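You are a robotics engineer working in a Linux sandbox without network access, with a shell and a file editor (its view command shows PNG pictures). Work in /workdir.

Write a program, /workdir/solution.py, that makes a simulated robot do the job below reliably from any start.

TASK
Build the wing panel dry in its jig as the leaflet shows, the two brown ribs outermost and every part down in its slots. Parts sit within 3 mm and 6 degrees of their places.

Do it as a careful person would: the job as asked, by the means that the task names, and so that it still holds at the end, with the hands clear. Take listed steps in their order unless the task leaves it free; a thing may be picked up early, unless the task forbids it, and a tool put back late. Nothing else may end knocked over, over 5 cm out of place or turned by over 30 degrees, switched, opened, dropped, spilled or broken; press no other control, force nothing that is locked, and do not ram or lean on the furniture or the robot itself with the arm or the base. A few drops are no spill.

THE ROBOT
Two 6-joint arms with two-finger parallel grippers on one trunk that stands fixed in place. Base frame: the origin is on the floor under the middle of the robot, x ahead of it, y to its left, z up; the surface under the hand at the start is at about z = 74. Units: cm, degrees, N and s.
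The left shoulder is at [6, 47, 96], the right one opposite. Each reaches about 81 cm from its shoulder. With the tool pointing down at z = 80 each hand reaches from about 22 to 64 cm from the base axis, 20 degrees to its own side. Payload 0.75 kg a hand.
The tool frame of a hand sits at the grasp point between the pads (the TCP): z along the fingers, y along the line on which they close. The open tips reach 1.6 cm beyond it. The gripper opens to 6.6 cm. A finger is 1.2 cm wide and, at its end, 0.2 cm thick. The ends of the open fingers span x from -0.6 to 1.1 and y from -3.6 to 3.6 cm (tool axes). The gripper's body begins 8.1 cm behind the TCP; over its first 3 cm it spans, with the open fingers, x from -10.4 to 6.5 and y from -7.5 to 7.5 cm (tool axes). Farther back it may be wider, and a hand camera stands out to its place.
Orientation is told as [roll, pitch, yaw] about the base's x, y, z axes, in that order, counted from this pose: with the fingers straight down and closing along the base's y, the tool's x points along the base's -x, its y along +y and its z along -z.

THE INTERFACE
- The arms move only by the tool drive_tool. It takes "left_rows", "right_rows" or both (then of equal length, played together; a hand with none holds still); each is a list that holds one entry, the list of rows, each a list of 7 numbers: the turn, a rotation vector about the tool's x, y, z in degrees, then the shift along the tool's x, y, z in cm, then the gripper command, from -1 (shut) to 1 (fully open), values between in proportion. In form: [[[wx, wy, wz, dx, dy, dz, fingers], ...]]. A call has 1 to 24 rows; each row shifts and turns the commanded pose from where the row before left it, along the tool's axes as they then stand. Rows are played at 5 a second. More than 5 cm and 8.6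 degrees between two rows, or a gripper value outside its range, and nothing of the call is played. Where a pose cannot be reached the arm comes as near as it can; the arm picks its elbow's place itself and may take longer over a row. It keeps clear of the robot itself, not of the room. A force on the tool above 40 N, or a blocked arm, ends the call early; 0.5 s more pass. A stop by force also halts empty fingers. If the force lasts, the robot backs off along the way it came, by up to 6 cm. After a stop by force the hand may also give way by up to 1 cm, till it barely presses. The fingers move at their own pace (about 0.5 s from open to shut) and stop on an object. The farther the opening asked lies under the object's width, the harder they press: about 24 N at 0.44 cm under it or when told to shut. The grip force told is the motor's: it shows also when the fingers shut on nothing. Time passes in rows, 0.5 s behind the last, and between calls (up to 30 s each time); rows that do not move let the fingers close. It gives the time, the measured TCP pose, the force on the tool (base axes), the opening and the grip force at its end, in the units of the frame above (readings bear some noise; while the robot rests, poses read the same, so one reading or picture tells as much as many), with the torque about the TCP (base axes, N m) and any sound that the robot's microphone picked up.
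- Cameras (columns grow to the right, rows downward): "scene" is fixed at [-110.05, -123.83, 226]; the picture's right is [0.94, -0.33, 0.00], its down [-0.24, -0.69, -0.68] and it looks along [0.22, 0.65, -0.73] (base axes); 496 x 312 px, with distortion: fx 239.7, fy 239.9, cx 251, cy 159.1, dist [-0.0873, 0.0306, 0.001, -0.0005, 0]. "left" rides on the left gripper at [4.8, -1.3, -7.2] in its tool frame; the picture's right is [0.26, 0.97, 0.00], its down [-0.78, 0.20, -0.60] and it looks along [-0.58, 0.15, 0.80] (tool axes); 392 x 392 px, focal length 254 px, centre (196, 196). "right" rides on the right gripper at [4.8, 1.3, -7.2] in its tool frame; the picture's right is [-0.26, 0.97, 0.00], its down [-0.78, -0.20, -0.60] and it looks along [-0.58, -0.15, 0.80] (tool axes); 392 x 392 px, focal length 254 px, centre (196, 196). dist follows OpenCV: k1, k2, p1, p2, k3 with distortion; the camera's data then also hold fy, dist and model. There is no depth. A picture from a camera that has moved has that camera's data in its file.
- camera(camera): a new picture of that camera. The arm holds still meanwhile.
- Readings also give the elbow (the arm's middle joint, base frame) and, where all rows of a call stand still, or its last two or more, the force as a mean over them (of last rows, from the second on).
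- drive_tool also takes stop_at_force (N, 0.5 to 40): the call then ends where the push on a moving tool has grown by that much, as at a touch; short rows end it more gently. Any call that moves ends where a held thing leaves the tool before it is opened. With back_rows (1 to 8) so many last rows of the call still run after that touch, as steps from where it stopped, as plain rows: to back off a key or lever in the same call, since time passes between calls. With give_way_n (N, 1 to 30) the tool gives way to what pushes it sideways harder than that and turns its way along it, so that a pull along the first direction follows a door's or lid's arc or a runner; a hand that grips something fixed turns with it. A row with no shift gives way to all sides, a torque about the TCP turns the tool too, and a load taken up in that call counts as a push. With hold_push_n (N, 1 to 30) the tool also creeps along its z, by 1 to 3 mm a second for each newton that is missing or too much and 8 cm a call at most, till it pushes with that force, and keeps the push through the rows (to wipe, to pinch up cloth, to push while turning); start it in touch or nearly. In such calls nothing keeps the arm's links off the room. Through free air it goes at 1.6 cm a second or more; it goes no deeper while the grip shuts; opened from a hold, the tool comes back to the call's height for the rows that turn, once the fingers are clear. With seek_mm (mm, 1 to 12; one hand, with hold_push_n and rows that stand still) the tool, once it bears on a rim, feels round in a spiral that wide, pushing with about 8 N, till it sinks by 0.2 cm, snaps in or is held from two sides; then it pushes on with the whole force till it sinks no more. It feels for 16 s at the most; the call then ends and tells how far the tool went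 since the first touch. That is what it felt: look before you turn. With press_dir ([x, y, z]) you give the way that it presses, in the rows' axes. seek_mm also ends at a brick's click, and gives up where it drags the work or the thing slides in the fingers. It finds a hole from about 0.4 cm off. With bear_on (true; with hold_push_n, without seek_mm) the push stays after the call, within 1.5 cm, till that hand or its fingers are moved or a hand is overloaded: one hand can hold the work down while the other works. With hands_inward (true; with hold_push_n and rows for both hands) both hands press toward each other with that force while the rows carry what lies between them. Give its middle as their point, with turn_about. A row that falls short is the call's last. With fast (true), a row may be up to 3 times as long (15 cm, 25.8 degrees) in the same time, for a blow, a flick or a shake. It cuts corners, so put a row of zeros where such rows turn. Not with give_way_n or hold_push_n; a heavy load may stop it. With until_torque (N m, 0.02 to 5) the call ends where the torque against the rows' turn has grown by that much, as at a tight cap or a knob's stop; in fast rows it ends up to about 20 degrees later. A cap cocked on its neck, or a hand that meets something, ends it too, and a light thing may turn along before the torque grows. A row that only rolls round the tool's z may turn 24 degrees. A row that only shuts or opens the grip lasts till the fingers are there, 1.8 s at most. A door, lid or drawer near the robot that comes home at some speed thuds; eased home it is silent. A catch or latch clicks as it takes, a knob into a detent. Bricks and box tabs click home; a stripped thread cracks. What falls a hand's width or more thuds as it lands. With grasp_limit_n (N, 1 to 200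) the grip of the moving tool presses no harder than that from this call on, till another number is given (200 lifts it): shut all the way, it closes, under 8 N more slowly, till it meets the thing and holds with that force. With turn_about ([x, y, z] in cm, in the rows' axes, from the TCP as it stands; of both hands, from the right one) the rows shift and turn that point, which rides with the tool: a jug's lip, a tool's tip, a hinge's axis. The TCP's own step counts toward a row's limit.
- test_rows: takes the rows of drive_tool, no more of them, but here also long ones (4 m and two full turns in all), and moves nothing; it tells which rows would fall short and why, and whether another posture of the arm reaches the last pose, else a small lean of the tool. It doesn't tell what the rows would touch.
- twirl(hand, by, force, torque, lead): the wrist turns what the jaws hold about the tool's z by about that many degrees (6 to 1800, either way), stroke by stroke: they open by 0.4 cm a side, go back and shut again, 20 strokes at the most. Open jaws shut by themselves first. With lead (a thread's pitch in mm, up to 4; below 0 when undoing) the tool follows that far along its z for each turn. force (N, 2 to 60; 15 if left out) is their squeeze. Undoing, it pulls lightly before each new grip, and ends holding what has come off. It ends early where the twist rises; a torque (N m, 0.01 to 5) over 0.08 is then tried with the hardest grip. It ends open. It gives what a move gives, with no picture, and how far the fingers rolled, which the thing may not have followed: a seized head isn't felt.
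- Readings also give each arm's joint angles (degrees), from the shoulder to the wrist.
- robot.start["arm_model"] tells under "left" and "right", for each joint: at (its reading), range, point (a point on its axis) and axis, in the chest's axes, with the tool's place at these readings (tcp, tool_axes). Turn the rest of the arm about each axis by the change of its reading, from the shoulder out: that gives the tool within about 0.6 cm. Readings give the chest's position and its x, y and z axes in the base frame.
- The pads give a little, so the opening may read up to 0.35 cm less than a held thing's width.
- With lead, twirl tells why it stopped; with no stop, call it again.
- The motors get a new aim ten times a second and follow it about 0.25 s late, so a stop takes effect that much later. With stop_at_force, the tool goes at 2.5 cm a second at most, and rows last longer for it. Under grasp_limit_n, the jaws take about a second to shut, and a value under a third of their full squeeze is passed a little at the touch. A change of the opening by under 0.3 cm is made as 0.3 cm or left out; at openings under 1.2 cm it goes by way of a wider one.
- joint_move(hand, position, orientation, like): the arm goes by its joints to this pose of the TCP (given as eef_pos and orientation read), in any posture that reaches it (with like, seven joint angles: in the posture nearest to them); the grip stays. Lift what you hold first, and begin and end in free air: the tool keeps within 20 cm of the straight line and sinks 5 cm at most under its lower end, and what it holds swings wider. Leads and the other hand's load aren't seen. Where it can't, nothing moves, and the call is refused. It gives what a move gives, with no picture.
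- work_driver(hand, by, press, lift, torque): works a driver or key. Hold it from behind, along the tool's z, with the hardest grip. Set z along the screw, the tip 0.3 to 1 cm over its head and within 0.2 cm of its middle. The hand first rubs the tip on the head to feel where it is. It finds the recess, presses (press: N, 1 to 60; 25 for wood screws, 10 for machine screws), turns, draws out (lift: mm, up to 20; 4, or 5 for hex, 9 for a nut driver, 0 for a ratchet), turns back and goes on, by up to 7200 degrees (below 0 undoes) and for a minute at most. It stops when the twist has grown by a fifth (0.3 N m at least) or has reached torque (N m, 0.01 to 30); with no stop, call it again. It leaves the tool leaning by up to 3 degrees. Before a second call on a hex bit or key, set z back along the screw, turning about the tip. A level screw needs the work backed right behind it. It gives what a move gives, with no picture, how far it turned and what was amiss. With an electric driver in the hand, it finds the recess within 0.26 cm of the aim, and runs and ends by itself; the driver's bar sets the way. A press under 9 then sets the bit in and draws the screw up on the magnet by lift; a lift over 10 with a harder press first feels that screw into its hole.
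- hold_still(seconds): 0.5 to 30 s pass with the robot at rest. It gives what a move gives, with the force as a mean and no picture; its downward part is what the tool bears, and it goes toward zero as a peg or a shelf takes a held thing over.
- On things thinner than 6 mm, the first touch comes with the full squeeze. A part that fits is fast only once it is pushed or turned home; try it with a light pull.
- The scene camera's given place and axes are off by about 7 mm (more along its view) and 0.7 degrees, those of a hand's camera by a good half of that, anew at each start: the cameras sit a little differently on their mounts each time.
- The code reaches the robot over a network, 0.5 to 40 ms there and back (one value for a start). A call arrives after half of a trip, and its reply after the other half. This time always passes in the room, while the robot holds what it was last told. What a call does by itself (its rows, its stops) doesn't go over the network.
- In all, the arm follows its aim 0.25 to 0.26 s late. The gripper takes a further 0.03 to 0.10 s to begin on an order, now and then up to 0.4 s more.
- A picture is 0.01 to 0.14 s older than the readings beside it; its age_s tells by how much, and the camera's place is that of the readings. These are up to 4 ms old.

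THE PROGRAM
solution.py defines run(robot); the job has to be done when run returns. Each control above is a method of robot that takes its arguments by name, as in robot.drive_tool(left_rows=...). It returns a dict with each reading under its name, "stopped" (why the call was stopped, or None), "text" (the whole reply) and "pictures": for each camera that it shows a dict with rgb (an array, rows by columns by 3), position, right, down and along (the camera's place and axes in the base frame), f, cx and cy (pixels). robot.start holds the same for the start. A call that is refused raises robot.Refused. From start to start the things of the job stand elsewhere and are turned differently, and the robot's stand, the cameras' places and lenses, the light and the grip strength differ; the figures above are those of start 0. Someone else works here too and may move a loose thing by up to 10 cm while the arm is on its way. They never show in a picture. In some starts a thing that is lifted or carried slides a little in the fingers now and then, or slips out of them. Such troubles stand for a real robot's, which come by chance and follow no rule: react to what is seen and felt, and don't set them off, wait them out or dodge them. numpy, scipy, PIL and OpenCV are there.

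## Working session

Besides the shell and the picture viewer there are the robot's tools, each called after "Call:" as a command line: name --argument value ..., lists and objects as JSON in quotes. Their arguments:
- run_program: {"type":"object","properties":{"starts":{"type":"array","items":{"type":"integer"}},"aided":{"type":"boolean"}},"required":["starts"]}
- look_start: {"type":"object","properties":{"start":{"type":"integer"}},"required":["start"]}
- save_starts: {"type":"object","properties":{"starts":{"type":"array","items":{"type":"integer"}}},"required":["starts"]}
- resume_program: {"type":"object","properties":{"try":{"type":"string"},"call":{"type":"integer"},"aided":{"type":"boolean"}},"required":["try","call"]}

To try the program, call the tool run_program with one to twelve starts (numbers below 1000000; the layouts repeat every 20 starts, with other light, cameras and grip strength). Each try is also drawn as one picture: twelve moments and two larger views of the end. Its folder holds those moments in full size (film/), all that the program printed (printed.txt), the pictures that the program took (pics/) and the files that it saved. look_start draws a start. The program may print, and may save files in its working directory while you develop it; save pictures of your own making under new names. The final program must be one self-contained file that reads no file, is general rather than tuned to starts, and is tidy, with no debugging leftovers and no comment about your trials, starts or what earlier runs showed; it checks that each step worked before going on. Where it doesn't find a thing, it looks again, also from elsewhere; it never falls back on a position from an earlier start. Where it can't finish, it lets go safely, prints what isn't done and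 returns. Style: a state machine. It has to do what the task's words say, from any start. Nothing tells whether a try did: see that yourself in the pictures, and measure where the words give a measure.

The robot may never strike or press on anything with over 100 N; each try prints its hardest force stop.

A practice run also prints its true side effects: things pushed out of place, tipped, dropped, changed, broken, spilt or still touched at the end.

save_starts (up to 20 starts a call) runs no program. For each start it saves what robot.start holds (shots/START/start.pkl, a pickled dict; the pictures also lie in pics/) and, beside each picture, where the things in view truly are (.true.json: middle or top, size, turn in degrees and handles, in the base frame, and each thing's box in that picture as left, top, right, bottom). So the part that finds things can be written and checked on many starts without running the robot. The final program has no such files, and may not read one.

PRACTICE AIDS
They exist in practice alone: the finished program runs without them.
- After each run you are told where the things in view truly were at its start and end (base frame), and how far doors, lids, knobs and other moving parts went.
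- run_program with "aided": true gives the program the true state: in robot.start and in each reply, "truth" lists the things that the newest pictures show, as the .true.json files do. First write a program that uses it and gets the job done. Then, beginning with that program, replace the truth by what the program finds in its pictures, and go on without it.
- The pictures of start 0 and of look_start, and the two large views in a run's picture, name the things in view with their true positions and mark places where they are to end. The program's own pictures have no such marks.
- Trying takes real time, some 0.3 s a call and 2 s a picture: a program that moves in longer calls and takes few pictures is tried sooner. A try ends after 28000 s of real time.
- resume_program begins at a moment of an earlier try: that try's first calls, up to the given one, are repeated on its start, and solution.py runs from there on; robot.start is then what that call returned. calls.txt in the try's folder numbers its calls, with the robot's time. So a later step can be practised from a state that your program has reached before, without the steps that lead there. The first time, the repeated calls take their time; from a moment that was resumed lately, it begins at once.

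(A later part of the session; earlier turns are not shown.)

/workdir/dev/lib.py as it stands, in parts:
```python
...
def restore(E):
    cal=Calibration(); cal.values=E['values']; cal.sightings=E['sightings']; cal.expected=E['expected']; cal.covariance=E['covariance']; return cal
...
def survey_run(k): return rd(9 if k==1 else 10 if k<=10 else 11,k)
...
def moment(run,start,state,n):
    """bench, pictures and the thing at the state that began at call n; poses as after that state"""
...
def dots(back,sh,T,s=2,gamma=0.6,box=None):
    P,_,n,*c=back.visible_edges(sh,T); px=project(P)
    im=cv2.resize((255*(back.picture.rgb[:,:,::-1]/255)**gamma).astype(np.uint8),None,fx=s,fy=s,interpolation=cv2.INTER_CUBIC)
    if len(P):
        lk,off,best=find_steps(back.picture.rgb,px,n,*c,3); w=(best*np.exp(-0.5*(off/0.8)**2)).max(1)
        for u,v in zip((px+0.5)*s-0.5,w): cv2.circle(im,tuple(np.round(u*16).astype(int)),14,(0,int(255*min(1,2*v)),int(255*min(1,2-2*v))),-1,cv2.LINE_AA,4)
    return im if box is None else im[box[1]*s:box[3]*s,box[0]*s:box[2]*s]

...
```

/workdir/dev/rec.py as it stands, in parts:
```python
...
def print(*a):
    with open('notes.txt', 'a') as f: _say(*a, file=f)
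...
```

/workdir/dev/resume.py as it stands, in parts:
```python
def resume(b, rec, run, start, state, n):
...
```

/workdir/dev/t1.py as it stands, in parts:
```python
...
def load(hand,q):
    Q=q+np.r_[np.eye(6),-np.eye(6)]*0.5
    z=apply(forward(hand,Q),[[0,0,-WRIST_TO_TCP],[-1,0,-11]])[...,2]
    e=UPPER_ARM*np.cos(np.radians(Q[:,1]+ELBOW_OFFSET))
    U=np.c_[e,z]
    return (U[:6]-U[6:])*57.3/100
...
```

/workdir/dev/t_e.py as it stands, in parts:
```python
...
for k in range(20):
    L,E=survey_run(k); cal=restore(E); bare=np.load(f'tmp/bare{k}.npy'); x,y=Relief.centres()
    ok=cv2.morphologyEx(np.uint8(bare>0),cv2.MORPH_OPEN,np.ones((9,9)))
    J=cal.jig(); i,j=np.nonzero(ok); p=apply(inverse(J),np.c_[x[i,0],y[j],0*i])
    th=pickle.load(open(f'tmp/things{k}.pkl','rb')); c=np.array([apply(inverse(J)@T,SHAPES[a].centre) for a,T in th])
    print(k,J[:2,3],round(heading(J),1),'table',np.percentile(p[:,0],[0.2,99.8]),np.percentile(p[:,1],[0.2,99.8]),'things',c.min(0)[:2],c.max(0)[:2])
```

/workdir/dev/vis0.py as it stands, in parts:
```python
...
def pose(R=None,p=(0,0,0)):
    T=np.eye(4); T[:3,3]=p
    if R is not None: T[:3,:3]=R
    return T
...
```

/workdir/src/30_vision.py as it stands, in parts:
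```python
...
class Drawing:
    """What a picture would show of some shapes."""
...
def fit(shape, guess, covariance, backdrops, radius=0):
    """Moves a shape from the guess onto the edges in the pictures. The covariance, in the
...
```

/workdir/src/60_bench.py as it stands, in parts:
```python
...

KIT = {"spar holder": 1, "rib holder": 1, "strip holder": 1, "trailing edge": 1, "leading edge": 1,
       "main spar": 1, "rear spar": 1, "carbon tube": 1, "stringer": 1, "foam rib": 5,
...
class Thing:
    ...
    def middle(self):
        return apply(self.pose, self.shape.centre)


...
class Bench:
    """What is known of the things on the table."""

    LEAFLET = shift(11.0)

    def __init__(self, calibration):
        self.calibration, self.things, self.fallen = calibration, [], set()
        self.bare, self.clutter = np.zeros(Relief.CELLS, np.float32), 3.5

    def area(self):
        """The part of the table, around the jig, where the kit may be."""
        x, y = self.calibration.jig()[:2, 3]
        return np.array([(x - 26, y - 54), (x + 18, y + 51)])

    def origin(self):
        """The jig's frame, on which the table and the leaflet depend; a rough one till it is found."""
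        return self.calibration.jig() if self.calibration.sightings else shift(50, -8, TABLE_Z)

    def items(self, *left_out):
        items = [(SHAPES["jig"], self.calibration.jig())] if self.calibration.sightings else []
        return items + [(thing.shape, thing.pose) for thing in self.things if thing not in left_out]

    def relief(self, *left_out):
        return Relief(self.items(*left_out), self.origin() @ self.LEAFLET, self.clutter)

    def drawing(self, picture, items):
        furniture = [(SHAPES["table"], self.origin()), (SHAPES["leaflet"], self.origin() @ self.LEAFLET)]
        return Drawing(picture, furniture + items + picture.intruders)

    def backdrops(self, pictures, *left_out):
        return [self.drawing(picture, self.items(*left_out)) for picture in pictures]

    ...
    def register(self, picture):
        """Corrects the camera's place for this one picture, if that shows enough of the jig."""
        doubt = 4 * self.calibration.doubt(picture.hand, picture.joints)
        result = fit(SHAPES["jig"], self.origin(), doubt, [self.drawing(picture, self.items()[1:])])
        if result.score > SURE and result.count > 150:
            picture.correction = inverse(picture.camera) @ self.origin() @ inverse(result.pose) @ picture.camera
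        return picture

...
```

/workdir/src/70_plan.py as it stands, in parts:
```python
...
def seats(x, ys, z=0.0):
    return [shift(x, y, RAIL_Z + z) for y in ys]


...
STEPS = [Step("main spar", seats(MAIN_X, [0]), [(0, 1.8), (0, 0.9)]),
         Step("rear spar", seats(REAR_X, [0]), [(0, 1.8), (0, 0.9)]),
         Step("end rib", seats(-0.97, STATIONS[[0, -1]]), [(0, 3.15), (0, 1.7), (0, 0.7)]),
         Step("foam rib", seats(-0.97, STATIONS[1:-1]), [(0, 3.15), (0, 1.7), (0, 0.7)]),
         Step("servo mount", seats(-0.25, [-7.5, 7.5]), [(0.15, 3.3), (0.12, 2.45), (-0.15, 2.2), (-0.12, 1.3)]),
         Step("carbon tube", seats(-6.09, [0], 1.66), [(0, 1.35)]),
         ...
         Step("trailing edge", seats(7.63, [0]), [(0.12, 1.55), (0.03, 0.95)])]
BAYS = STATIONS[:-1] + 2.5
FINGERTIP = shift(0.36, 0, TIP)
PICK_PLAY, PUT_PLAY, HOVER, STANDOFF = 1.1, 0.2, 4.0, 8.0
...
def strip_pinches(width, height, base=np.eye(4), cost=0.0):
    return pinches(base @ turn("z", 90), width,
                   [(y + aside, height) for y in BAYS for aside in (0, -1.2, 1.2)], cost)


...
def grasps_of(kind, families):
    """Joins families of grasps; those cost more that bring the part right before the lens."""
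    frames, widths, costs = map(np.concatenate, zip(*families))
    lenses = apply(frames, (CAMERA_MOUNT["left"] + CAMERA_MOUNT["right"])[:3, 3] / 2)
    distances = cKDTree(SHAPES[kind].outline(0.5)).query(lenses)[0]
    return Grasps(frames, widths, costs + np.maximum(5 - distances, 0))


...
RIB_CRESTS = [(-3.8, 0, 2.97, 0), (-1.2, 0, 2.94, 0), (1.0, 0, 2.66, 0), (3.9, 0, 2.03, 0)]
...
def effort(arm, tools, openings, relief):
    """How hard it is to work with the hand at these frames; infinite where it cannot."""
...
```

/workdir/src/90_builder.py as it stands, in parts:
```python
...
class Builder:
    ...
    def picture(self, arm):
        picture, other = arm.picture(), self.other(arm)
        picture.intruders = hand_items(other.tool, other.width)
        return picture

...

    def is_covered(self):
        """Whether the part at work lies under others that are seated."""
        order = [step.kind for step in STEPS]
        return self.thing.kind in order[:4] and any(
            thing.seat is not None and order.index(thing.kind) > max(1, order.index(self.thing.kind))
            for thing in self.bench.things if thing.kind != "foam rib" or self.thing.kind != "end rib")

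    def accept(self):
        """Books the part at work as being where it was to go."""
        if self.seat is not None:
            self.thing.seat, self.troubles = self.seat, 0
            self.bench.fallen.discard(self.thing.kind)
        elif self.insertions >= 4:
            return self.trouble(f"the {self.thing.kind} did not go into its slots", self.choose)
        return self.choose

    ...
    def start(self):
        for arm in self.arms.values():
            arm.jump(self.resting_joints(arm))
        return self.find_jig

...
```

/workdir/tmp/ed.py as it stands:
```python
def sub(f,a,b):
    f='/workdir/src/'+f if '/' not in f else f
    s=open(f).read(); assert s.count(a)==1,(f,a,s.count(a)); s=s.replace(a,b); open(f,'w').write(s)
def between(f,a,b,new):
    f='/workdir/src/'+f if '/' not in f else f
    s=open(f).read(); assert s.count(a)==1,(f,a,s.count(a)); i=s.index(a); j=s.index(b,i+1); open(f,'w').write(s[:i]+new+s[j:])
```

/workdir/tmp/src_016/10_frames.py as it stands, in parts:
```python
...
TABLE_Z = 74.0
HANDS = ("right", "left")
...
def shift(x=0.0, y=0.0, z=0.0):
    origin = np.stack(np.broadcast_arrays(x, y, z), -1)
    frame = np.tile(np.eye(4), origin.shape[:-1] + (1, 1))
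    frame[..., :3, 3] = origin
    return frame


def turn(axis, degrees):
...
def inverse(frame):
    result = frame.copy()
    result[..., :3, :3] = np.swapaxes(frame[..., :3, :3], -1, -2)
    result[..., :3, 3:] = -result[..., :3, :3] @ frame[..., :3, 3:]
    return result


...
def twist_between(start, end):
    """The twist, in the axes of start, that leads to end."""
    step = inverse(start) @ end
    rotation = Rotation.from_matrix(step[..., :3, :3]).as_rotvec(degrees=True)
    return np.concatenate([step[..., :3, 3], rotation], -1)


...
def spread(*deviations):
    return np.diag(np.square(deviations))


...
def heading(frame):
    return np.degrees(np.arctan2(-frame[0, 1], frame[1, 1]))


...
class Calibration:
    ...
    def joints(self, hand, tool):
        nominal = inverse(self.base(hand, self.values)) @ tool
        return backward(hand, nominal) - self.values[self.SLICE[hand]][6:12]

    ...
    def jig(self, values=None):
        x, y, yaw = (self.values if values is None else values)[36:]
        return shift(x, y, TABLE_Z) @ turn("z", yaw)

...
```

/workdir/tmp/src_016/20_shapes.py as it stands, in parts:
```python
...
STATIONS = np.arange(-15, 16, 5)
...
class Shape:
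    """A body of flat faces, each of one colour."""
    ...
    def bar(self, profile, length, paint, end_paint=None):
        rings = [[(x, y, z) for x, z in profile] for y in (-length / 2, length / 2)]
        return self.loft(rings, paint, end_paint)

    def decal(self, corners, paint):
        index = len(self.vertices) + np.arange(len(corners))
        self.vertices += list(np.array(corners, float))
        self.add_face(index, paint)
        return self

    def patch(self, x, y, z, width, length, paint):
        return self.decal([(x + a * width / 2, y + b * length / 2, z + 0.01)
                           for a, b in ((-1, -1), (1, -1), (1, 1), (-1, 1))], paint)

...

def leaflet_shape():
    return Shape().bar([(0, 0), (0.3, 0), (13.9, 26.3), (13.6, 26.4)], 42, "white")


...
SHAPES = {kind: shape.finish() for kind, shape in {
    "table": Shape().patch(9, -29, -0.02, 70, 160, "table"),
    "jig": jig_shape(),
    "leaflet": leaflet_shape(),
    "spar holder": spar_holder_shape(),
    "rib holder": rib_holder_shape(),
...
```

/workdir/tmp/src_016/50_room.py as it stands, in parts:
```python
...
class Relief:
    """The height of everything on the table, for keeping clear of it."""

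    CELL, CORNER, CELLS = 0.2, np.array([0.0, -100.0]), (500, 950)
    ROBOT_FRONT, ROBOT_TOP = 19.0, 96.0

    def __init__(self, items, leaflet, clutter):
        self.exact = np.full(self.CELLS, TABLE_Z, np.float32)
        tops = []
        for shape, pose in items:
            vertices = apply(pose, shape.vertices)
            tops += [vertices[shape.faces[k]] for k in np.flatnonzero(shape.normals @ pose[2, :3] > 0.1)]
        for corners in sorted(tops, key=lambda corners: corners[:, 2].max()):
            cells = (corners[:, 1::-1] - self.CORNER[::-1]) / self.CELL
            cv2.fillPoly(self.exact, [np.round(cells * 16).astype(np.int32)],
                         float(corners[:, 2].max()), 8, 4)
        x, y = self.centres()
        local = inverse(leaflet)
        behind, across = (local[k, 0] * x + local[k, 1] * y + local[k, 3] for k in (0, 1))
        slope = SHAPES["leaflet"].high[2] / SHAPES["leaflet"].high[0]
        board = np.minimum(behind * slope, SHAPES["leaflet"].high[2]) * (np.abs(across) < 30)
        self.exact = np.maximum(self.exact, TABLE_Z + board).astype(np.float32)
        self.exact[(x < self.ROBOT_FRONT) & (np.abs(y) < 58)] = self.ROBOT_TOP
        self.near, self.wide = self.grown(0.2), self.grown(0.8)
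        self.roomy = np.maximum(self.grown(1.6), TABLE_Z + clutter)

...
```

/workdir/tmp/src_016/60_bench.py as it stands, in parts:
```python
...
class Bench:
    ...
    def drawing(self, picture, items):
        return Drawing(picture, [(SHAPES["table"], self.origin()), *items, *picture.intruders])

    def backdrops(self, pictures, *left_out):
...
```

View /workdir/tmp/a.png

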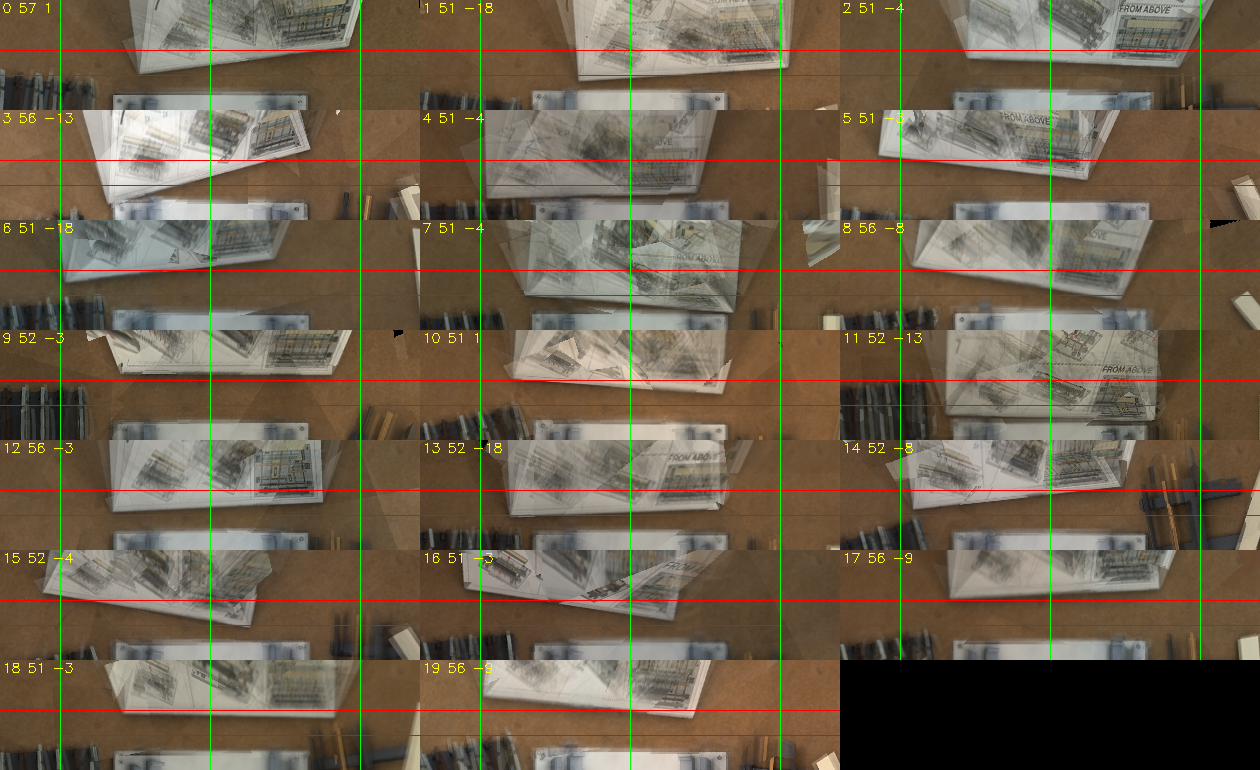

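```bash
cd /workdir && cat > tmp/e1.py <<'E'
from ed import *
sub('20_shapes.py','''def leaflet_shape():
    return Shape().bar([(0, 0), (0.3, 0), (13.9, 26.3), (13.6, 26.4)], 42, "white")
''','''def table_shape():
    """The table top in the jig's axes, without the stretch behind the jig where the leaflet stands."""
    corners = [(-26, -109), (44, -109), (44, -22), (12, -22), (12, 25), (44, 25), (44, 51), (-26, 51)]
    return Shape().decal([(x, y, -0.01) for x, y in corners], "table")
''')
sub('20_shapes.py','''    "table": Shape().patch(9, -29, -0.02, 70, 160, "table"),
''','''    "table": table_shape(),
''')
sub('20_shapes.py','''    "leaflet": leaflet_shape(),
''','')
sub('50_room.py','''    ROBOT_FRONT, ROBOT_TOP = 19.0, 96.0

    def __init__(self, items, leaflet, clutter):''','''    ROBOT_FRONT, ROBOT_TOP = 19.0, 96.0
    LEAFLET_FOOT, LEAFLET_SIDE, LEAFLET_SLOPE, LEAFLET_HEIGHT = 11.0, 30.0, 1.9, 26.4

    def __init__(self, items, jig, clutter):''')
between('50_room.py','        local = inverse(leaflet)','        self.exact = np.maximum(self.exact, TABLE_Z + board)','''        local = inverse(shift(self.LEAFLET_FOOT) @ inverse(jig) @ jig) @ inverse(jig)
''')
sub('50_room.py','''        local = inverse(shift(self.LEAFLET_FOOT) @ inverse(jig) @ jig) @ inverse(jig)
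''','''        local = inverse(jig @ shift(self.LEAFLET_FOOT))
        behind, across = (local[k, 0] * x + local[k, 1] * y + local[k, 3] for k in (0, 1))
        board = np.minimum(behind * self.LEAFLET_SLOPE, self.LEAFLET_HEIGHT) * (np.abs(across) < self.LEAFLET_SIDE)
''')
sub('60_bench.py','''    LEAFLET = shift(11.0)

''','')
sub('60_bench.py','self.origin() @ self.LEAFLET, self.clutter)','self.origin(), self.clutter)')
sub('60_bench.py','''        furniture = [(SHAPES["table"], self.origin()), (SHAPES["leaflet"], self.origin() @ self.LEAFLET)]
        return Drawing(picture, furniture + items + picture.intruders)
''','''        return Drawing(picture, [(SHAPES["table"], self.origin()), *items, *picture.intruders])
''')
between('90_builder.py','    def is_covered(self):','    def accept(self):','''    def is_covered(self):
        """Whether the part at work lies under others that are seated."""
        return any(thing.seat is not None and LAYER.get(thing.kind, 2) > LAYER.get(self.thing.kind, 2)
                   for thing in self.bench.things)

''')
sub('70_plan.py','''BAYS = STATIONS''','''LAYER = {"main spar": 0, "rear spar": 0, "end rib": 1, "foam rib": 1, "servo mount": 1}
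BAYS = STATIONS''')
E
cd tmp && python3 e1.py && cd .. && cat > dev/t_te.py <<'E'
from lib import *
class FakeArm:
    def __init__(s,hand,cal): s.hand=hand; s.calibration=cal
    def solve(s,t): return s.calibration.joints(s.hand,t)
ROLLS=(0,8,15,21,27)
for k in map(int,sys.argv[1:]):
    L,E=survey_run(k); cal=restore(E); b=Bench(cal); arms=[FakeArm(h,cal) for h in HANDS]
    b.things=[Thing(a,c) for a,c in pickle.load(open(f'tmp/things{k}.pkl','rb'))]; b.bare=np.load(f'tmp/bare{k}.npy')
    for step in STEPS[:-1]:
        for seat,th in zip(step.seats,[x for x in b.things if x.kind==step.kind]): th.pose=cal.jig()@seat; th.seat=seat
    te=[x for x in b.things if x.kind=='trailing edge'][0]; relief=b.relief(te)
    print('layout',k,cal.jig()[:2,3].round(),'TE at',te.middle.round(1),round(heading(te.pose)))
    for roll in ROLLS:
        G=grasps_of('trailing edge',[strip_pinches(3.8,-0.1,shift(1.9)@turn('y',-roll)@shift(-1.85)) if roll else strip_pinches(3.8,0.0)])
        pick=np.array([effort(a,te.pose@G.frames,G.widths+PICK_PLAY,relief) for a in arms])
        row=[]
        for tip in (0,4,7,14):
            for h in (0,0.45,0.85):
                T=cal.jig()@STEPS[-1].seats[0]@shift(-1.9+tip/47,0,h)@turn('y',-tip)@shift(1.9)
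                put=np.array([effort(a,T@G.frames,G.widths+PUT_PLAY,relief) for a in arms])+G.costs
                row.append(f'{put.min():4.1f}/{(put+pick).min():4.1f}'.replace(' inf','  - '))
            row.append('|')
        print(f'  roll {roll:2d} pick {pick.min():4.1f} |',' '.join(row))
E
dev/par dev/t_te.py 0 12 8 17 19 3 10 9
```

```text
layout 0 [57.  1.] TE at [ 63.9 -46.9  74.5] 95
  roll  0 pick  inf |   - /  -    - /  -    - /  -  |   - /  -    - /  -    - /  -  |   - /  -    - /  -    - /  -  |   - /  -   4.5/  -   3.6/  -  |
  roll  8 pick  inf |   - /  -    - /  -    - /  -  |   - /  -    - /  -    - /  -  |   - /  -    - /  -    - /  -  |   - /  -    - /  -   3.6/  -  |
  roll 15 pick  inf |   - /  -    - /  -    - /  -  |   - /  -    - /  -    - /  -  |   - /  -    - /  -    - /  -  |   - /  -    - /  -   3.9/  -  |
  roll 21 pick  inf |   - /  -    - /  -    - /  -  |   - /  -    - /  -    - /  -  |   - /  -    - /  -    - /  -  |   - /  -    - /  -    - /  -  |
  roll 27 pick  inf |   - /  -    - /  -    - /  -  |   - /  -    - /  -    - /  -  |   - /  -    - /  -    - /  -  |   - /  -    - /  -    - /  -  |
layout 8 [56. -8.] TE at [ 59.  -55.8  74.7] -51
  roll  0 pick  0.3 |   - /  -    - /  -   5.2/ 5.9 |   - /  -    - /  -   3.7/ 4.2 |  3.9/ 4.8  2.9/ 3.8  2.8/ 3.4 |  1.6/ 2.2  1.5/ 2.1  1.5/ 2.1 |
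  roll  8 pick  inf |   - /  -   3.9/  -   2.9/  -  |  3.2/  -   2.2/  -   1.8/  -  |  2.5/  -   1.8/  -   1.5/  -  |  2.7/  -   1.6/  -   1.0/  -  |
  roll 15 pick  inf |   - /  -   2.9/  -   2.0/  -  |   - /  -   2.8/  -   1.7/  -  |   - /  -   2.7/  -   1.7/  -  |   - /  -    - /  -   1.8/  -  |
  roll 21 pick  inf |   - /  -    - /  -    - /  -  |   - /  -    - /  -    - /  -  |   - /  -    - /  -    - /  -  |   - /  -    - /  -    - /  -  |
  roll 27 pick  inf |   - /  -    - /  -    - /  -  |   - /  -    - /  -    - /  -  |   - /  -    - /  -    - /  -  |   - /  -    - /  -    - /  -  |
layout 19 [56. -9.] TE at [ 51.3 -54.6  75.4] 115
  roll  0 pick  0.0 |   - /  -    - /  -   4.6/  -  |   - /  -   4.6/  -   3.4/  -  |  3.4/ 4.4  2.7/ 3.7  2.4/ 3.6 |  1.5/ 1.9  1.4/ 1.7  1.4/ 1.7 |
  roll  8 pick  0.1 |   - /  -   2.8/ 4.2  2.5/ 4.1 |  2.6/ 3.7  1.9/ 2.7  1.8/ 2.3 |  2.0/ 2.2  1.6/ 1.8  1.5/ 1.8 |  2.0/ 2.3  1.1/ 1.3  0.9/ 1.2 |
  roll 15 pick  0.5 |   - /  -   2.2/ 3.5  1.5/ 2.8 |   - /  -   2.0/ 3.3  1.2/ 2.4 |   - /  -   2.5/ 3.4  1.2/ 2.5 |   - /  -    - /  -   1.6/ 2.6 |
  roll 21 pick  inf |   - /  -    - /  -   3.0/  -  |   - /  -    - /  -    - /  -  |   - /  -    - /  -    - /  -  |   - /  -    - /  -    - /  -  |
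  roll 27 pick  inf |   - /  -    - /  -    - /  -  |   - /  -    - /  -    - /  -  |   - /  -    - /  -    - /  -  |   - /  -    - /  -    - /  -  |
layout 10 [51.  1.] TE at [ 49.1 -40.6  75.4] -101
  roll  0 pick  0.0 |   - /  -    - /  -   3.5/ 5.4 |  3.3/ 5.8  2.7/ 5.0  2.6/ 4.5 |  2.5/ 4.8  2.2/ 4.1  2.0/ 3.5 |  1.5/ 3.0  1.4/ 2.5  1.3/ 2.4 |
  roll  8 pick  0.0 |  3.1/  -   2.5/ 4.2  2.1/ 3.3 |  2.5/ 4.5  1.8/ 3.5  1.5/ 2.9 |  2.5/ 4.1  1.7/ 3.1  1.3/ 2.4 |  3.0/  -   1.2/ 2.2  1.0/ 1.6 |
  roll 15 pick  0.6 |   - /  -   2.4/  -   1.7/  -  |   - /  -   2.1/  -   1.3/  -  |   - /  -   3.1/  -   1.3/  -  |   - /  -    - /  -   1.6/  -  |
  roll 21 pick  inf |   - /  -    - /  -   3.2/  -  |   - /  -    - /  -   2.8/  -  |   - /  -    - /  -    - /  -  |   - /  -    - /  -    - /  -  |
  roll 27 pick  inf |   - /  -    - /  -    - /  -  |   - /  -    - /  -    - /  -  |   - /  -    - /  -    - /  -  |   - /  -    - /  -    - /  -  |
layout 12 [56. -3.] TE at [ 52.9 -47.7  74.7] -91
  roll  0 pick  0.5 |   - /  -    - /  -    - /  -  |   - /  -    - /  -   4.9/  -  |   - /  -    - /  -   4.1/  -  |  3.8/  -   2.7/ 5.7  2.6/ 4.8 |
  roll  8 pick  inf |   - /  -    - /  -    - /  -  |   - /  -    - /  -   7.5/  -  |   - /  -   3.6/  -   2.7/  -  |   - /  -   2.3/  -   1.7/  -  |
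  roll 15 pick  inf |   - /  -    - /  -    - /  -  |   - /  -    - /  -   3.2/  -  |   - /  -    - /  -   2.8/  -  |   - /  -    - /  -   1.9/  -  |
  roll 21 pick  inf |   - /  -    - /  -    - /  -  |   - /  -    - /  -    - /  -  |   - /  -    - /  -    - /  -  |   - /  -    - /  -    - /  -  |
  roll 27 pick  inf |   - /  -    - /  -    - /  -  |   - /  -    - /  -    - /  -  |   - /  -    - /  -    - /  -  |   - /  -    - /  -    - /  -  |
layout 17 [56. -9.] TE at [ 52.8 -49.4  76. ] 95
  roll  0 pick  0.0 |   - /  -    - /  -    - /  -  |   - /  -    - /  -   4.0/  -  |   - /  -   4.8/  -   3.3/  -  |  1.8/ 3.9  1.6/ 3.1  1.6/ 3.0 |
  roll  8 pick  0.0 |   - /  -   5.4/  -   4.0/  -  |  3.0/  -   2.3/  -   2.1/ 7.0 |  2.6/ 3.4  1.8/ 3.0  1.8/ 2.9 |  2.2/ 3.0  1.2/ 2.0  1.0/ 1.9 |
  roll 15 pick  0.3 |   - /  -   2.7/ 4.3  2.0/ 3.6 |   - /  -   2.2/ 3.8  1.4/ 2.9 |   - /  -   2.8/ 3.3  1.3/ 2.4 |   - /  -    - /  -   1.5/ 2.2 |
  roll 21 pick  inf |   - /  -    - /  -   2.9/  -  |   - /  -    - /  -   2.6/  -  |   - /  -    - /  -    - /  -  |   - /  -    - /  -    - /  -  |
  roll 27 pick  inf |   - /  -    - /  -    - /  -  |   - /  -    - /  -    - /  -  |   - /  -    - /  -    - /  -  |   - /  -    - /  -    - /  -  |
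layout 3 [ 56. -13.] TE at [ 56.3 -57.7  75.8] -66
  roll  0 pick  0.0 |   - /  -    - /  -   3.6/ 4.4 |  2.3/ 2.9  2.2/ 2.8  2.1/ 2.7 |  1.7/ 2.0  1.6/ 2.0  1.6/ 1.9 |  1.0/ 1.1  1.0/ 1.1  0.9/ 1.1 |
  roll  8 pick  0.0 |  1.8/ 6.6  1.8/ 5.2  1.5/ 4.1 |  1.3/ 3.9  1.1/ 2.7  1.1/ 2.2 |  1.4/ 2.4  0.9/ 1.7  0.9/ 1.6 |  1.5/ 2.3  0.7/ 1.1  0.5/ 0.9 |
  roll 15 pick  0.1 |   - /  -   1.5/  -   0.9/  -  |   - /  -   1.6/  -   0.8/  -  |   - /  -   2.0/  -   0.8/ 3.3 |   - /  -    - /  -   1.1/ 2.6 |
  roll 21 pick  0.3 |   - /  -    - /  -   2.0/  -  |   - /  -    - /  -   1.9/  -  |   - /  -    - /  -    - /  -  |   - /  -    - /  -    - /  -  |
  roll 27 pick  inf |   - /  -    - /  -    - /  -  |   - /  -    - /  -    - /  -  |   - /  -    - /  -    - /  -  |   - /  -    - /  -    - /  -  |
layout 9 [52. -3.] TE at [ 45.1 -43.5  76. ] 70
  roll  0 pick  0.0 |   - /  -    - /  -   3.1/ 3.3 |  2.2/ 2.4  2.1/ 2.3  1.9/ 2.1 |  1.7/ 1.8  1.6/ 1.8  1.6/ 1.7 |  1.2/ 1.3  1.2/ 1.2  1.1/ 1.2 |
  roll  8 pick  0.0 |  2.2/ 2.9  1.8/ 2.0  1.5/ 1.7 |  1.7/ 1.7  1.5/ 1.5  1.3/ 1.4 |  1.8/ 1.8  1.1/ 1.2  1.1/ 1.2 |  1.8/ 1.9  1.0/ 1.0  0.8/ 0.9 |
  roll 15 pick  0.4 |   - /  -   1.8/ 2.2  1.1/ 1.5 |   - /  -   1.8/ 2.2  1.0/ 1.4 |   - /  -   2.2/ 2.6  1.1/ 1.5 |   - /  -    - /  -   1.4/ 1.9 |
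  roll 21 pick  inf |   - /  -    - /  -   2.3/  -  |   - /  -    - /  -   2.4/  -  |   - /  -    - /  -    - /  -  |   - /  -    - /  -    - /  -  |
  roll 27 pick  inf |   - /  -    - /  -    - /  -  |   - /  -    - /  -    - /  -  |   - /  -    - /  -    - /  -  |   - /  -    - /  -    - /  -  |
```

```bash
cd /workdir && cat > tmp/e1.py <<'E'
from ed import *
between('70_plan.py','PRESS_POINTS = {','def effort(','''PRESS_POINTS = {"end rib": RIB_CRESTS, "foam rib": RIB_CRESTS, "servo mount": [(-1.0, 0, 2.9, 0)],
                **{kind: [(x, y, z, way) for y in (*BAYS, -10, 10) for x, z, way in points] for kind, points in {
                    "main spar": [(0, 2.9, 0)], "rear spar": [(0, 1.8, 0)], "carbon tube": [(0, 1.0, 0)],
                    "stringer": [(0, 0.8, 0)], "leading edge": [(0.5, 2.09, 0)],
                    "trailing edge": [(-1.2, 1.1, 0), (1.2, 0.45, 0), (2.1, -0.2, -1), (-1.9, 0.9, 1)]}.items()}}


''')
E
cd tmp && python3 e1.py && cd .. && cat > tmp/x.py <<'E'
def meddle(b, rec):
    resume(b, rec, 16, 32, 'press', 743); b.start = b.scrutinise
E
./mk dev "dev/resume.py tmp/x.py"; python3 - <<'E'
import pickle
s=pickle.load(open('/workdir/shots/0/start.pkl','rb'))
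for j in s['arm_model']['right']['joints'] if isinstance(s['arm_model']['right'],dict) and 'joints' in s['arm_model']['right'] else [s['arm_model']['right']]: print(j)
E
sed -n 738,746p runs/016_start32/calls.txt | cut -c1-150
```

```text
2388 solution.py
{'at': [56.04, 35.14, 0.0, 57.19, 0.09, 88.99, 55.59], 'range': [[-175.0, 175.0], [-104.0, 70.0], [0.0, 0.0], [2.0, 178.0], [-175.0, 175.0], [-105.0, 126.0], [-175.0, 175.0]], 'point': [[6.0, -47.0, -4.81], [6.0, -47.0, 0.0], [6.0, -47.0, 0.0], [18.36, -28.64, 21.11], [29.53, -12.06, 20.3], [35.11, -3.78, 19.89], [34.96, -3.97, 9.42]], 'axis': [[0.0, 0.0, 1.0], [-0.8294, 0.5586, 0.0], [0.0, 0.0, 0.0], [-0.8294, 0.5586, 0.0], [0.5581, 0.8288, -0.0405], [-0.8294, 0.5586, 0.0016], [-0.0142, -0.0182, -0.9997]], 'slides': [False, False, False, False, False, False, False], 'tcp': [34.83, -4.14, -0.08], 'tool_axes': [[-0.9999, -0.0068, 0.0135], [-0.0071, 0.9998, -0.0181], [-0.0134, -0.0182, -0.9997]]}
738 1349.7 s drive_tool
739 1355.1 s drive_tool
740 1357.4 s drive_tool
741 1357.4 s camera
742 1360.2 s drive_tool
743 1360.2 s camera
744 1366.6 s drive_tool
745 1371.9 s drive_tool
746 1373.4 s drive_tool
```

Call:
resume_program --try "016_start32" --call 742 --aided true

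```text
start 32: the program ran to its end; ended at 1927 s after 233 calls; force stops 0; side effects: none; picture: runs/017_start32/film.png
truly, at the start (base frame, cm): main spar middle [39.9, 0.4, 76.0], turned -84.0 degrees; rear spar middle [36.0, 0.0, 75.5], turned -84.0 degrees; end rib middle [52.4, 35.3, 76.1], turned -93.0 degrees; foam core rib middle [52.8, 42.3, 76.1], turned -93.0 degrees; foam core rib middle [52.6, 38.8, 76.1], turned -93.0 degrees; foam core rib middle [52.2, 31.8, 76.1], turned -93.0 degrees; foam core rib middle [52.0, 28.3, 76.1], turned -93.0 degrees; foam core rib middle [51.5, 21.3, 76.1], turned -93.0 degrees; end rib middle [51.7, 24.8, 76.1], turned -93.0 degrees; servo mount middle [39.5, 25.3, 75.5], turned -78.0 degrees; servo mount middle [38.6, 36.9, 75.5], turned 6.0 degrees; carbon tube middle [49.8, -25.1, 75.9], turned 1.0 degrees; spruce stringer middle [49.9, -29.1, 75.8], turned 1.0 degrees; leading edge strip middle [50.0, -33.8, 76.5], turned 1.0 degrees; trailing edge strip middle [53.0, -48.1, 74.6], turned 178.0 degrees; spar holder middle [37.9, 0.2, 74.8], turned -84.0 degrees
truly, at the end (base frame, cm): main spar middle [52.2, -3.5, 77.6], turned -90.0 degrees; rear spar middle [59.7, -3.5, 77.1], turned -90.0 degrees; end rib middle [55.1, -18.5, 77.7], turned -90.0 degrees; foam core rib middle [55.2, -13.4, 77.7], turned -90.0 degrees; foam core rib middle [55.2, -8.4, 77.7], turned -90.0 degrees; foam core rib middle [55.2, -3.5, 77.7], turned -90.0 degrees; foam core rib middle [55.2, 1.5, 77.7], turned -90.0 degrees; foam core rib middle [55.2, 6.6, 77.7], turned -90.0 degrees; end rib middle [55.3, 11.5, 77.7], turned -90.0 degrees; servo mount middle [56.0, -11.0, 77.7], turned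 -90.0 degrees; servo mount middle [56.0, 4.0, 77.7], turned -90.0 degrees; carbon tube middle [50.1, -3.4, 78.4], turned 90.0 degrees; spruce stringer middle [57.7, -3.3, 78.2], turned 90.0 degrees; leading edge strip middle [47.5, -3.5, 77.3], turned -90.0 degrees; trailing edge strip middle [63.9, -3.6, 76.8], turned -90.0 degrees; blue mailer left inner wall middle [46.7, -63.1, 74.1], turned to 0.0 degrees (shut 90.0, open 0.0)
truly, parts that move: blue mailer left inner wall turns from 90 (shut) to 0 (open) degrees: 0 at the start, 0 to 0 on the way, 0 at the end
seated 15 troubles 2 the carbon tube is not where it was calls 233 clock 1927.0 cpu 124
```

```bash
cd /workdir; cut -c1-200 runs/017_start32/notes.txt; ls runs/017_start32
```

```text
[0] scrutinise
   located trailing edge 0.74 657 [  0.43  -0.02   0.42  -0.01 -11.39   0.18] max [0.51 0.03 0.8 ]
   SEAT [63.95 -3.16 76.83] 
[6] press trailing edge right way [-1.26  0.02 -0.84] z [ 0.51  0.14 -0.85]
     7 z 79.29 miss [-0.05  0.   -0.13] [-0.14  0.21  0.04]
     8 z 77.59 miss [-0.02  0.03 -0.04] [-0.02 -0.17  0.19]
     9 z 76.49 miss [0.18 0.12 0.32] [ 0.2  -0.52  0.21]
     10 z 76.49 miss [ 0.1  -0.11  0.05] [-0.07 -0.14 -0.25]
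     11 z 76.49 miss [0.03 0.03 0.12] [ 0.06  0.12 -0.07]
     12 z 75.55 miss [0.25 0.04 0.7 ] [ 0.28 -0.54 -0.04]
     13 z 78.75 miss [-0.02 -0.03 -0.14] [-0.03  0.11  0.06]
[13] scrutinise
   located trailing edge 0.7 815 [ 0.05 -0.07  0.03 -0.15  0.2  -0.09] max [0.08 0.07 0.08]
   SEAT [63.95 -3.16 76.83] OK
[19] check
   located main spar 0.47 768 [-0.03 -0.07  0.07  0.3  -0.42  0.09] max [0.08 0.08 0.16]
   located rear spar 0.51 871 [ 0.03  0.03  0.12  0.05 -0.88 -0.03] max [0.04 0.03 0.14]
   located foam rib 0.34 553 [-0.03  0.07 -0.01  0.36 -0.17 -0.13] max [0.04 0.08 0.03]
   located end rib 0.58 366 [-0.01  0.06 -0.02  0.01  0.18  0.08] max [0.01 0.06 0.04]
   located foam rib 0.35 459 [-0.    0.04 -0.04 -0.05 -0.14 -0.12] max [0.01 0.05 0.05]
   located foam rib 0.35 409 [-0.02  0.02 -0.06 -0.23  0.31 -0.14] max [0.02 0.05 0.1 ]
   located end rib 0.64 335 [-0.01  0.09  0.08 -0.19 -0.25 -0.07] max [0.02 0.11 0.11]
   located foam rib 0.33 581 [-0.04  0.05 -0.03 -0.62  0.03 -0.17] max [0.04 0.1  0.04]
   located foam rib 0.34 538 [-0.03  0.01 -0.   -1.3   0.07 -0.1 ] max [0.03 0.09 0.02]
   located carbon tube 0.43 540 [-0.    0.07 -0.   -0.04 -0.12 -0.02] max [0.01 0.07 0.01]
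   located stringer 0.53 1138 [-0.05 -0.19  0.02 -0.22  1.   -0.09] max [0.07 0.19 0.09]
[30] scrutinise
   located stringer 0.59 890 [-0.04 -0.17  0.01 -0.18  0.76 -0.13] max [0.08 0.17 0.06]
   SEAT [63.95 -3.16 76.83] 
[39] press stringer right way [-0.03 -0.17 -0.  ] z [ 0.2   0.35 -0.91]
     41 z 81.02 miss [-0.01  0.07  0.09] [ 0.28 -0.27  0.08]
     42 z 79.32 miss [-0.13 -0.06 -0.3 ] [-0.14  0.19  0.11]
     43 z 79.25 miss [-0.07  0.01  0.07] [-0.01  0.23  0.  ]
     44 z 78.22 miss [0.06 0.08 0.38] [ 0.32 -0.25 -0.14]
     45 z 78.22 miss [0.11 0.22 0.43] [ 0.42 -0.52 -0.11]
     46 z 78.22 miss [0.17 0.17 0.42] [ 0.34 -0.45  0.2 ]
     47 z 78.12 miss [0.24 0.12 0.48] [ 0.52 -0.55 -0.19]
     48 z 81.10 miss [-0.02  0.05 -0.01] [ 0.05 -0.07  0.12]
[48] scrutinise
   located stringer 0.58 830 [-0.03 -0.17  0.05 -0.1   0.28 -0.11] max [0.06 0.17 0.08]
   SEAT [63.95 -3.16 76.83] 
[55] press stringer right way [-0.02 -0.17 -0.04] z [ 0.2   0.35 -0.91]
     58 z 81.06 miss [-0.05 -0.11 -0.09] [-0.04  0.21 -0.15]
     59 z 79.36 miss [-0.19 -0.16 -0.38] [-0.27  0.59 -0.1 ]
     60 z 79.21 miss [-0.    0.06 -0.03] [ 0.08 -0.03  0.02]
     61 z 78.26 miss [0.03 0.08 0.33] [ 0.28 -0.11  0.16]
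     62 z 78.26 miss [0.07 0.2  0.37] [ 0.19 -0.29 -0.04]
     63 z 78.26 miss [0.02 0.2  0.39] [ 0.34 -0.23  0.19]
     64 z 78.12 miss [0.22 0.27 0.52] [ 0.6  -0.61 -0.3 ]
     65 z 81.14 miss [ 0.05 -0.02 -0.08] [ 0.09  0.01 -0.39]
[65] scrutinise
   located stringer 0.61 841 [-0.06 -0.14  0.02 -0.21  0.2  -0.12] max [0.09 0.15 0.08]
   SEAT [63.95 -3.16 76.83] OK
[73] check
   located main spar 0.5 761 [-0.05  0.01  0.03  0.02 -0.04 -0.01] max [0.06 0.01 0.04]
   located rear spar 0.56 707 [ 0.03 -0.01  0.07 -0.1  -0.36 -0.08] max [0.06 0.01 0.1 ]
   located foam rib 0.42 494 [ 0.    0.06  0.06  0.84  0.18 -0.01] max [0.01 0.06 0.08]
   located end rib 0.61 335 [ 0.02  0.02  0.04  0.39 -0.14 -0.04] max [0.02 0.02 0.06]
   located foam rib 0.31 470 [-0.01  0.05  0.    0.39 -0.15 -0.06] max [0.02 0.05 0.02]
   located foam rib 0.4 439 [-0.01  0.01 -0.04 -0.5  -0.29 -0.28] max [0.03 0.07 0.08]
   located end rib 0.46 302 [-0.01  0.03  0.01 -0.57 -0.35  0.04] max [0.03 0.06 0.05]
   located foam rib 0.39 473 [-0.01  0.03 -0.04 -0.44 -0.56 -0.23] max [0.04 0.07 0.11]
   located foam rib 0.33 468 [-0.02  0.02 -0.01 -0.81 -0.3  -0.12] max [0.04 0.07 0.05]
   located carbon tube 0.35 605 [ 0.01  0.05  0.02  0.01  0.01 -0.13] max [0.05 0.05 0.02]
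   located stringer 0.56 1002 [-0.06 -0.18  0.07  0.05  0.33 -0.16] max [0.1  0.18 0.08]
[84] scrutinise
   located stringer 0.63 790 [-0.03 -0.2   0.08  0.04 -0.39 -0.13] max [0.07 0.2  0.1 ]
   SEAT [63.95 -3.16 76.83] 
[92] press stringer right way [-0.03 -0.2  -0.09] z [ 0.2   0.35 -0.91]
     94 z 81.11 miss [-0.23 -0.25 -0.68] [-0.44  0.75 -0.17]
     95 z 79.41 miss [ 0.01 -0.06 -0.17] [-0.1   0.28 -0.01]
     96 z 78.31 miss [0.06 0.05 0.33] [0.14 0.06 0.03]
     97 z 78.31 miss [0.06 0.23 0.32] [ 0.33 -0.24  0.17]
     98 z 78.31 miss [0.03 0.28 0.33] [ 0.38 -0.15  0.08]
     99 z 78.12 miss [0.07 0.31 0.48] [ 0.56 -0.46  0.01]
     100 z 81.10 miss [ 0.01 -0.06 -0.15] [-0.05 -0.04 -0.39]
[100] scrutinise
   located stringer 0.57 870 [-0.03 -0.16  0.07 -0.03 -0.28 -0.11] max [0.07 0.16 0.08]
   SEAT [63.95 -3.16 76.83] OK
[107] check
   located main spar 0.48 810 [-0.06  0.1   0.04 -0.05  0.57  0.09] max [0.08 0.1  0.06]
   located rear spar 0.51 705 [ 0.04 -0.03  0.03 -0.01 -0.72 -0.03] max [0.05 0.03 0.04]
   located foam rib 0.34 497 [-0.03  0.01  0.12  0.5   0.29  0.14] max [0.03 0.03 0.16]
   located end rib 0.47 278 [-0.    0.01  0.01  0.22 -0.25  0.02] max [0.01 0.01 0.04]
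   located foam rib 0.37 457 [-0.02 -0.01  0.17  0.74 -0.12  0.05] max [0.03 0.05 0.19]
   located foam rib 0.34 463 [-0.03 -0.01  0.07  0.08 -0.12 -0.12] max [0.03 0.03 0.08]
   located end rib 0.6 296 [-0.01  0.07  0.09 -0.39 -0.05 -0.17] max [0.01 0.1  0.09]
   located foam rib 0.35 445 [-0.04  0.07  0.12 -0.72  0.28 -0.34] max [0.04 0.14 0.16]
   located foam rib 0.36 453 [-0.01  0.08  0.13 -1.29 -0.05 -0.18] max [0.02 0.16 0.14]
   located carbon tube 0.41 604 [ 0.49 -0.47 -0.6   0.07  2.1  -0.03] max [0.54 0.47 0.64]
[118] scrutinise
   located carbon tube 0.19 573 [ 0.3   0.04 -0.01  0.23  0.11  0.88] max [0.55 0.05 0.08]
   TROUBLE 1 the carbon tube is not where it was
   SEAT [63.95 -3.16 76.83] 
[127] survey
   match_standing carbon tube 0.38 272 [50.2  -1.41 76.94] [-0.01  0.03  1.  ]
   match_fallen carbon tube 0.46 346 [49.92 -5.58 78.58] [0.04 0.01 1.  ]
   missing {}
   found carbon tube [49.93 -3.14 78.45] up [-0. -0.  1.] heading -0
[139] examine
   match_standing carbon tube 0.57 552 [49.94 -3.1  78.32] [-0.03 -0.    1.  ]
   match_fallen carbon tube 0.57 553 [49.94 -3.1  78.32] [-0.02 -0.    1.  ]
   examined carbon tube [49.94 -3.1  78.32] up [ 0. -0.  1.] heading 180
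[147] approach carbon tube right cost 1.0 lean 12 at [0.   1.3  0.23] [49.94 -3.1  78.32] up [ 0. -0.  1.] heading 180
   located carbon tube 0.22 180 [-0.53 -0.03 -0.01 -0.41 -0.04 -1.46] max [0.95 0.05 0.13]
   TROUBLE 2 the carbon tube is not where it was
[149] survey
   match_standing carbon tube 0.45 244 [50.2  -2.98 77.29] [0.01 0.05 1.  ]
   match_fallen carbon tube 0.51 297 [49.94 -3.06 78.3 ] [ 0.07 -0.01  1.  ]
   missing {}
   found carbon tube [49.94 -3.06 78.29] up [-0. -0.  1.] heading -180
[160] examine
   match_standing carbon tube 0.44 587 [49.95 -3.09 78.33] [-0.06  0.    1.  ]
   match_fallen carbon tube 0.44 589 [49.95 -3.09 78.34] [ 0.12  0.   -0.99]
   examined carbon tube [49.95 -3.09 78.33] up [-0.  0.  1.] heading 0
[168] approach carbon tube right cost 1.4 lean 12 at [-0.   -1.3   0.23] [49.95 -3.09 78.33] up [-0.  0.  1.] heading 0
   located carbon tube 0.63 146 [ 0.06 -0.01 -0.02 -0.1   0.01 -0.07] max [0.08 0.01 0.05]
[171] pick
     174 z 79.32 miss [-0.1  -0.06 -0.23] [-0.32  0.31  0.07]
     175 z 78.05 miss [-0.16  0.   -0.29] [-0.    0.45  0.25]
     176 z 77.90 miss [-0.14 -0.12 -0.27] [-0.1   0.34 -0.07]
     177 z 77.92 miss [0.11 0.03 0.32] [ 0.13 -0.13  0.1 ]
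     178 z 78.02 miss [-0.06 -0.06 -0.36] [ 0.02  0.16 -0.11]
     181 z 80.30 miss [ 0.07 -0.03 -0.13] [-0.23 -0.14 -0.11]
   width 0.88 grasp [ 0.07 -0.    0.24  0.   -0.22 -0.  ]
[181] carry
[182] aim
   located carbon tube 0.59 211 [ 0.01  0.   -0.1  -0.54  0.17  0.17] max [0.07 0.01 0.25]
   in hand [-0.01  0.02 -0.08  0.2  -0.54  0.13] width 0.88
[186] insert
     187 z 79.73 miss [-0.09 -0.   -0.09] [-0.22  0.1   0.22]
     188 z 79.58 miss [-0.02  0.05 -0.05] [ 0.29  0.13 -0.06]
     189 z 79.23 miss [ 0.02 -0.09 -0.12] [-0.21  0.1   0.04]
     190 z 79.08 miss [-0.03  0.06  0.01] [ 0.19  0.13 -0.05]
     191 z 77.58 miss [0.04 0.02 0.18] [ 0.13 -0.14  0.22]
[191] release
[194] inspect
   located carbon tube 0.48 265 [ 0.05  0.08  0.11 -0.21  0.01 -0.21] max [0.11 0.08 0.16]
   SEAT [49.91 -3.18 77.81] OK
[198] check
   located main spar 0.43 850 [ 0.02 -0.03  0.1   0.3  -0.29 -0.12] max [0.06 0.05 0.2 ]
   located rear spar 0.54 703 [-0.01  0.02  0.09 -0.14 -0.67 -0.21] max [0.1  0.02 0.14]
   located foam rib 0.38 532 [-0.01  0.09  0.02  0.96 -0.08 -0.17] max [0.01 0.11 0.03]
   located end rib 0.55 289 [ 0.02  0.03  0.03 -0.02 -0.02 -0.08] max [0.02 0.04 0.03]
   located foam rib 0.36 519 [-0.04  0.03  0.04  0.43 -0.03 -0.08] max [0.04 0.04 0.05]
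   located foam rib 0.34 521 [-0.07  0.01 -0.09 -0.74  0.15 -0.12] max [0.07 0.06 0.11]
   located end rib 0.58 276 [-0.1   0.04 -0.   -0.05 -0.19 -0.12] max [0.11 0.05 0.03]
   located foam rib 0.36 431 [-0.08  0.04  0.02 -0.57  0.04 -0.26] max [0.08 0.09 0.02]
   located foam rib 0.37 479 [-0.12  0.03  0.02 -0.92  0.28 -0.39] max [0.12 0.11 0.06]
   located leading edge 0.56 521 [-0.07  0.05  0.02 -0.06  0.01  0.01] max [0.08 0.06 0.04]
   located trailing edge 0.56 521 [-0.   -0.05  0.07 -0.25  0.24 -0.22] max [0.06 0.06 0.14]
   located servo mount 0.23 429 [ 0.09  0.02 -0.   -0.13 -0.2  -0.25] max [0.1  0.04 0.02]
[212] scrutinise
   located servo mount 0.29 630 [ 0.1   0.02  0.07 -0.13 -0.26 -0.27] max [0.11 0.04 0.09]
   SEAT [49.91 -3.18 77.81] OK
[218] check
   located main spar 0.51 718 [-0.01 -0.03  0.02 -0.13  0.14 -0.09] max [0.04 0.03 0.06]
   located rear spar 0.45 752 [ 0.04  0.01  0.05  0.17 -1.02  0.  ] max [0.04 0.01 0.11]
   located foam rib 0.4 478 [-0.    0.08  0.05  0.95  0.37  0.02] max [0.02 0.08 0.1 ]
   located end rib 0.56 347 [ 0.03  0.04  0.03  0.12 -0.22 -0.13] max [0.03 0.05 0.06]
   located foam rib 0.34 502 [-0.05  0.02 -0.01 -0.84 -0.05 -0.3 ] max [0.05 0.09 0.02]
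   located foam rib 0.41 453 [-0.06  0.02 -0.   -0.12 -0.3  -0.19] max [0.08 0.05 0.04]
   located end rib 0.59 245 [-0.08  0.08  0.06 -0.18 -0.13 -0.13] max [0.09 0.1  0.08]
   located foam rib 0.38 480 [-0.06  0.02  0.03 -1.38 -0.28 -0.21] max [0.07 0.11 0.07]
   located foam rib 0.35 445 [-0.05  0.05  0.07 -1.29 -0.09 -0.24] max [0.06 0.13 0.09]
   located leading edge 0.63 588 [-0.06  0.08  0.02 -0.24  0.09  0.13] max [0.1  0.09 0.09]
   located trailing edge 0.68 602 [ 0.02 -0.07  0.08 -0.09  0.01 -0.07] max [0.04 0.07 0.11]
   located servo mount 0.28 310 [ 0.12 -0.01  0.05 -0.81 -0.34 -0.03] max [0.12 0.03 0.1 ]
   located servo mount 0.34 328 [ 0.06 -0.02  0.03 -0.27 -0.36 -0.13] max [0.07 0.03 0.06]
   located carbon tube 0.39 649 [ 0.02  0.06  0.03  0.11  0.03 -0.22] max [0.08 0.07 0.06]
[231] finish
The wing panel is built.
calls.txt
end.pkl
film
film.png
log.pkl
notes.txt
pics
printed.txt
snaps.pkl
solution.py
```

```bash
cd /workdir && cat > dev/t_tube.py <<'E'
from lib import *
ims=[]
for st,n in (('check',107),('scrutinise',118)):
    b,P,th,s=moment(17,32,st,n)
    th=[t for t in b.things if t.kind=='carbon tube'][0]; seat=b.calibration.jig()@STEPS[5].seats[0]; th.pose=seat
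    for p in P:
        b.register(p); bk=b.backdrops([p],th)[0]
        r=fit(th.shape,seat,spread(0.15,0.15,0.15,1,1,0.7),[bk]); print(st,p.n,r.score,r.count,twist_between(seat,r.pose))
        ims.append(cv2.resize(dots(bk,th.shape,seat,s=2),(520,520),interpolation=cv2.INTER_AREA))
while len(ims)%3: ims.append(0*ims[0])
cv2.imwrite('tmp/a.png',np.vstack([np.hstack(ims[i:i+3]) for i in range(0,len(ims),3)]))
E
python3 dev/t_tube.py
```

```text
check 109 0.3286001380084371 126 [-0.03 -0.    0.   -0.03 -0.01 -0.09]
check 111 0.30776606066867623 200 [-0.    0.02 -0.03  0.15 -0.01  0.  ]
check 116 0.33152327399638415 196 [0.12 0.03 0.04 0.29 0.05 0.06]
check 118 0.20981474337591274 128 [-0.01  0.02  0.01  0.06 -0.01 -0.14]
scrutinise 123 0.2917360717692788 185 [ 0.01  0.03  0.    0.22 -0.01 -0.16]
scrutinise 125 0.36012378202823514 174 [ 0.03  0.02  0.02  0.14  0.01 -0.07]
scrutinise 127 0.4724406058075516 187 [ 0.    0.04 -0.02  0.17  0.01 -0.12]
```

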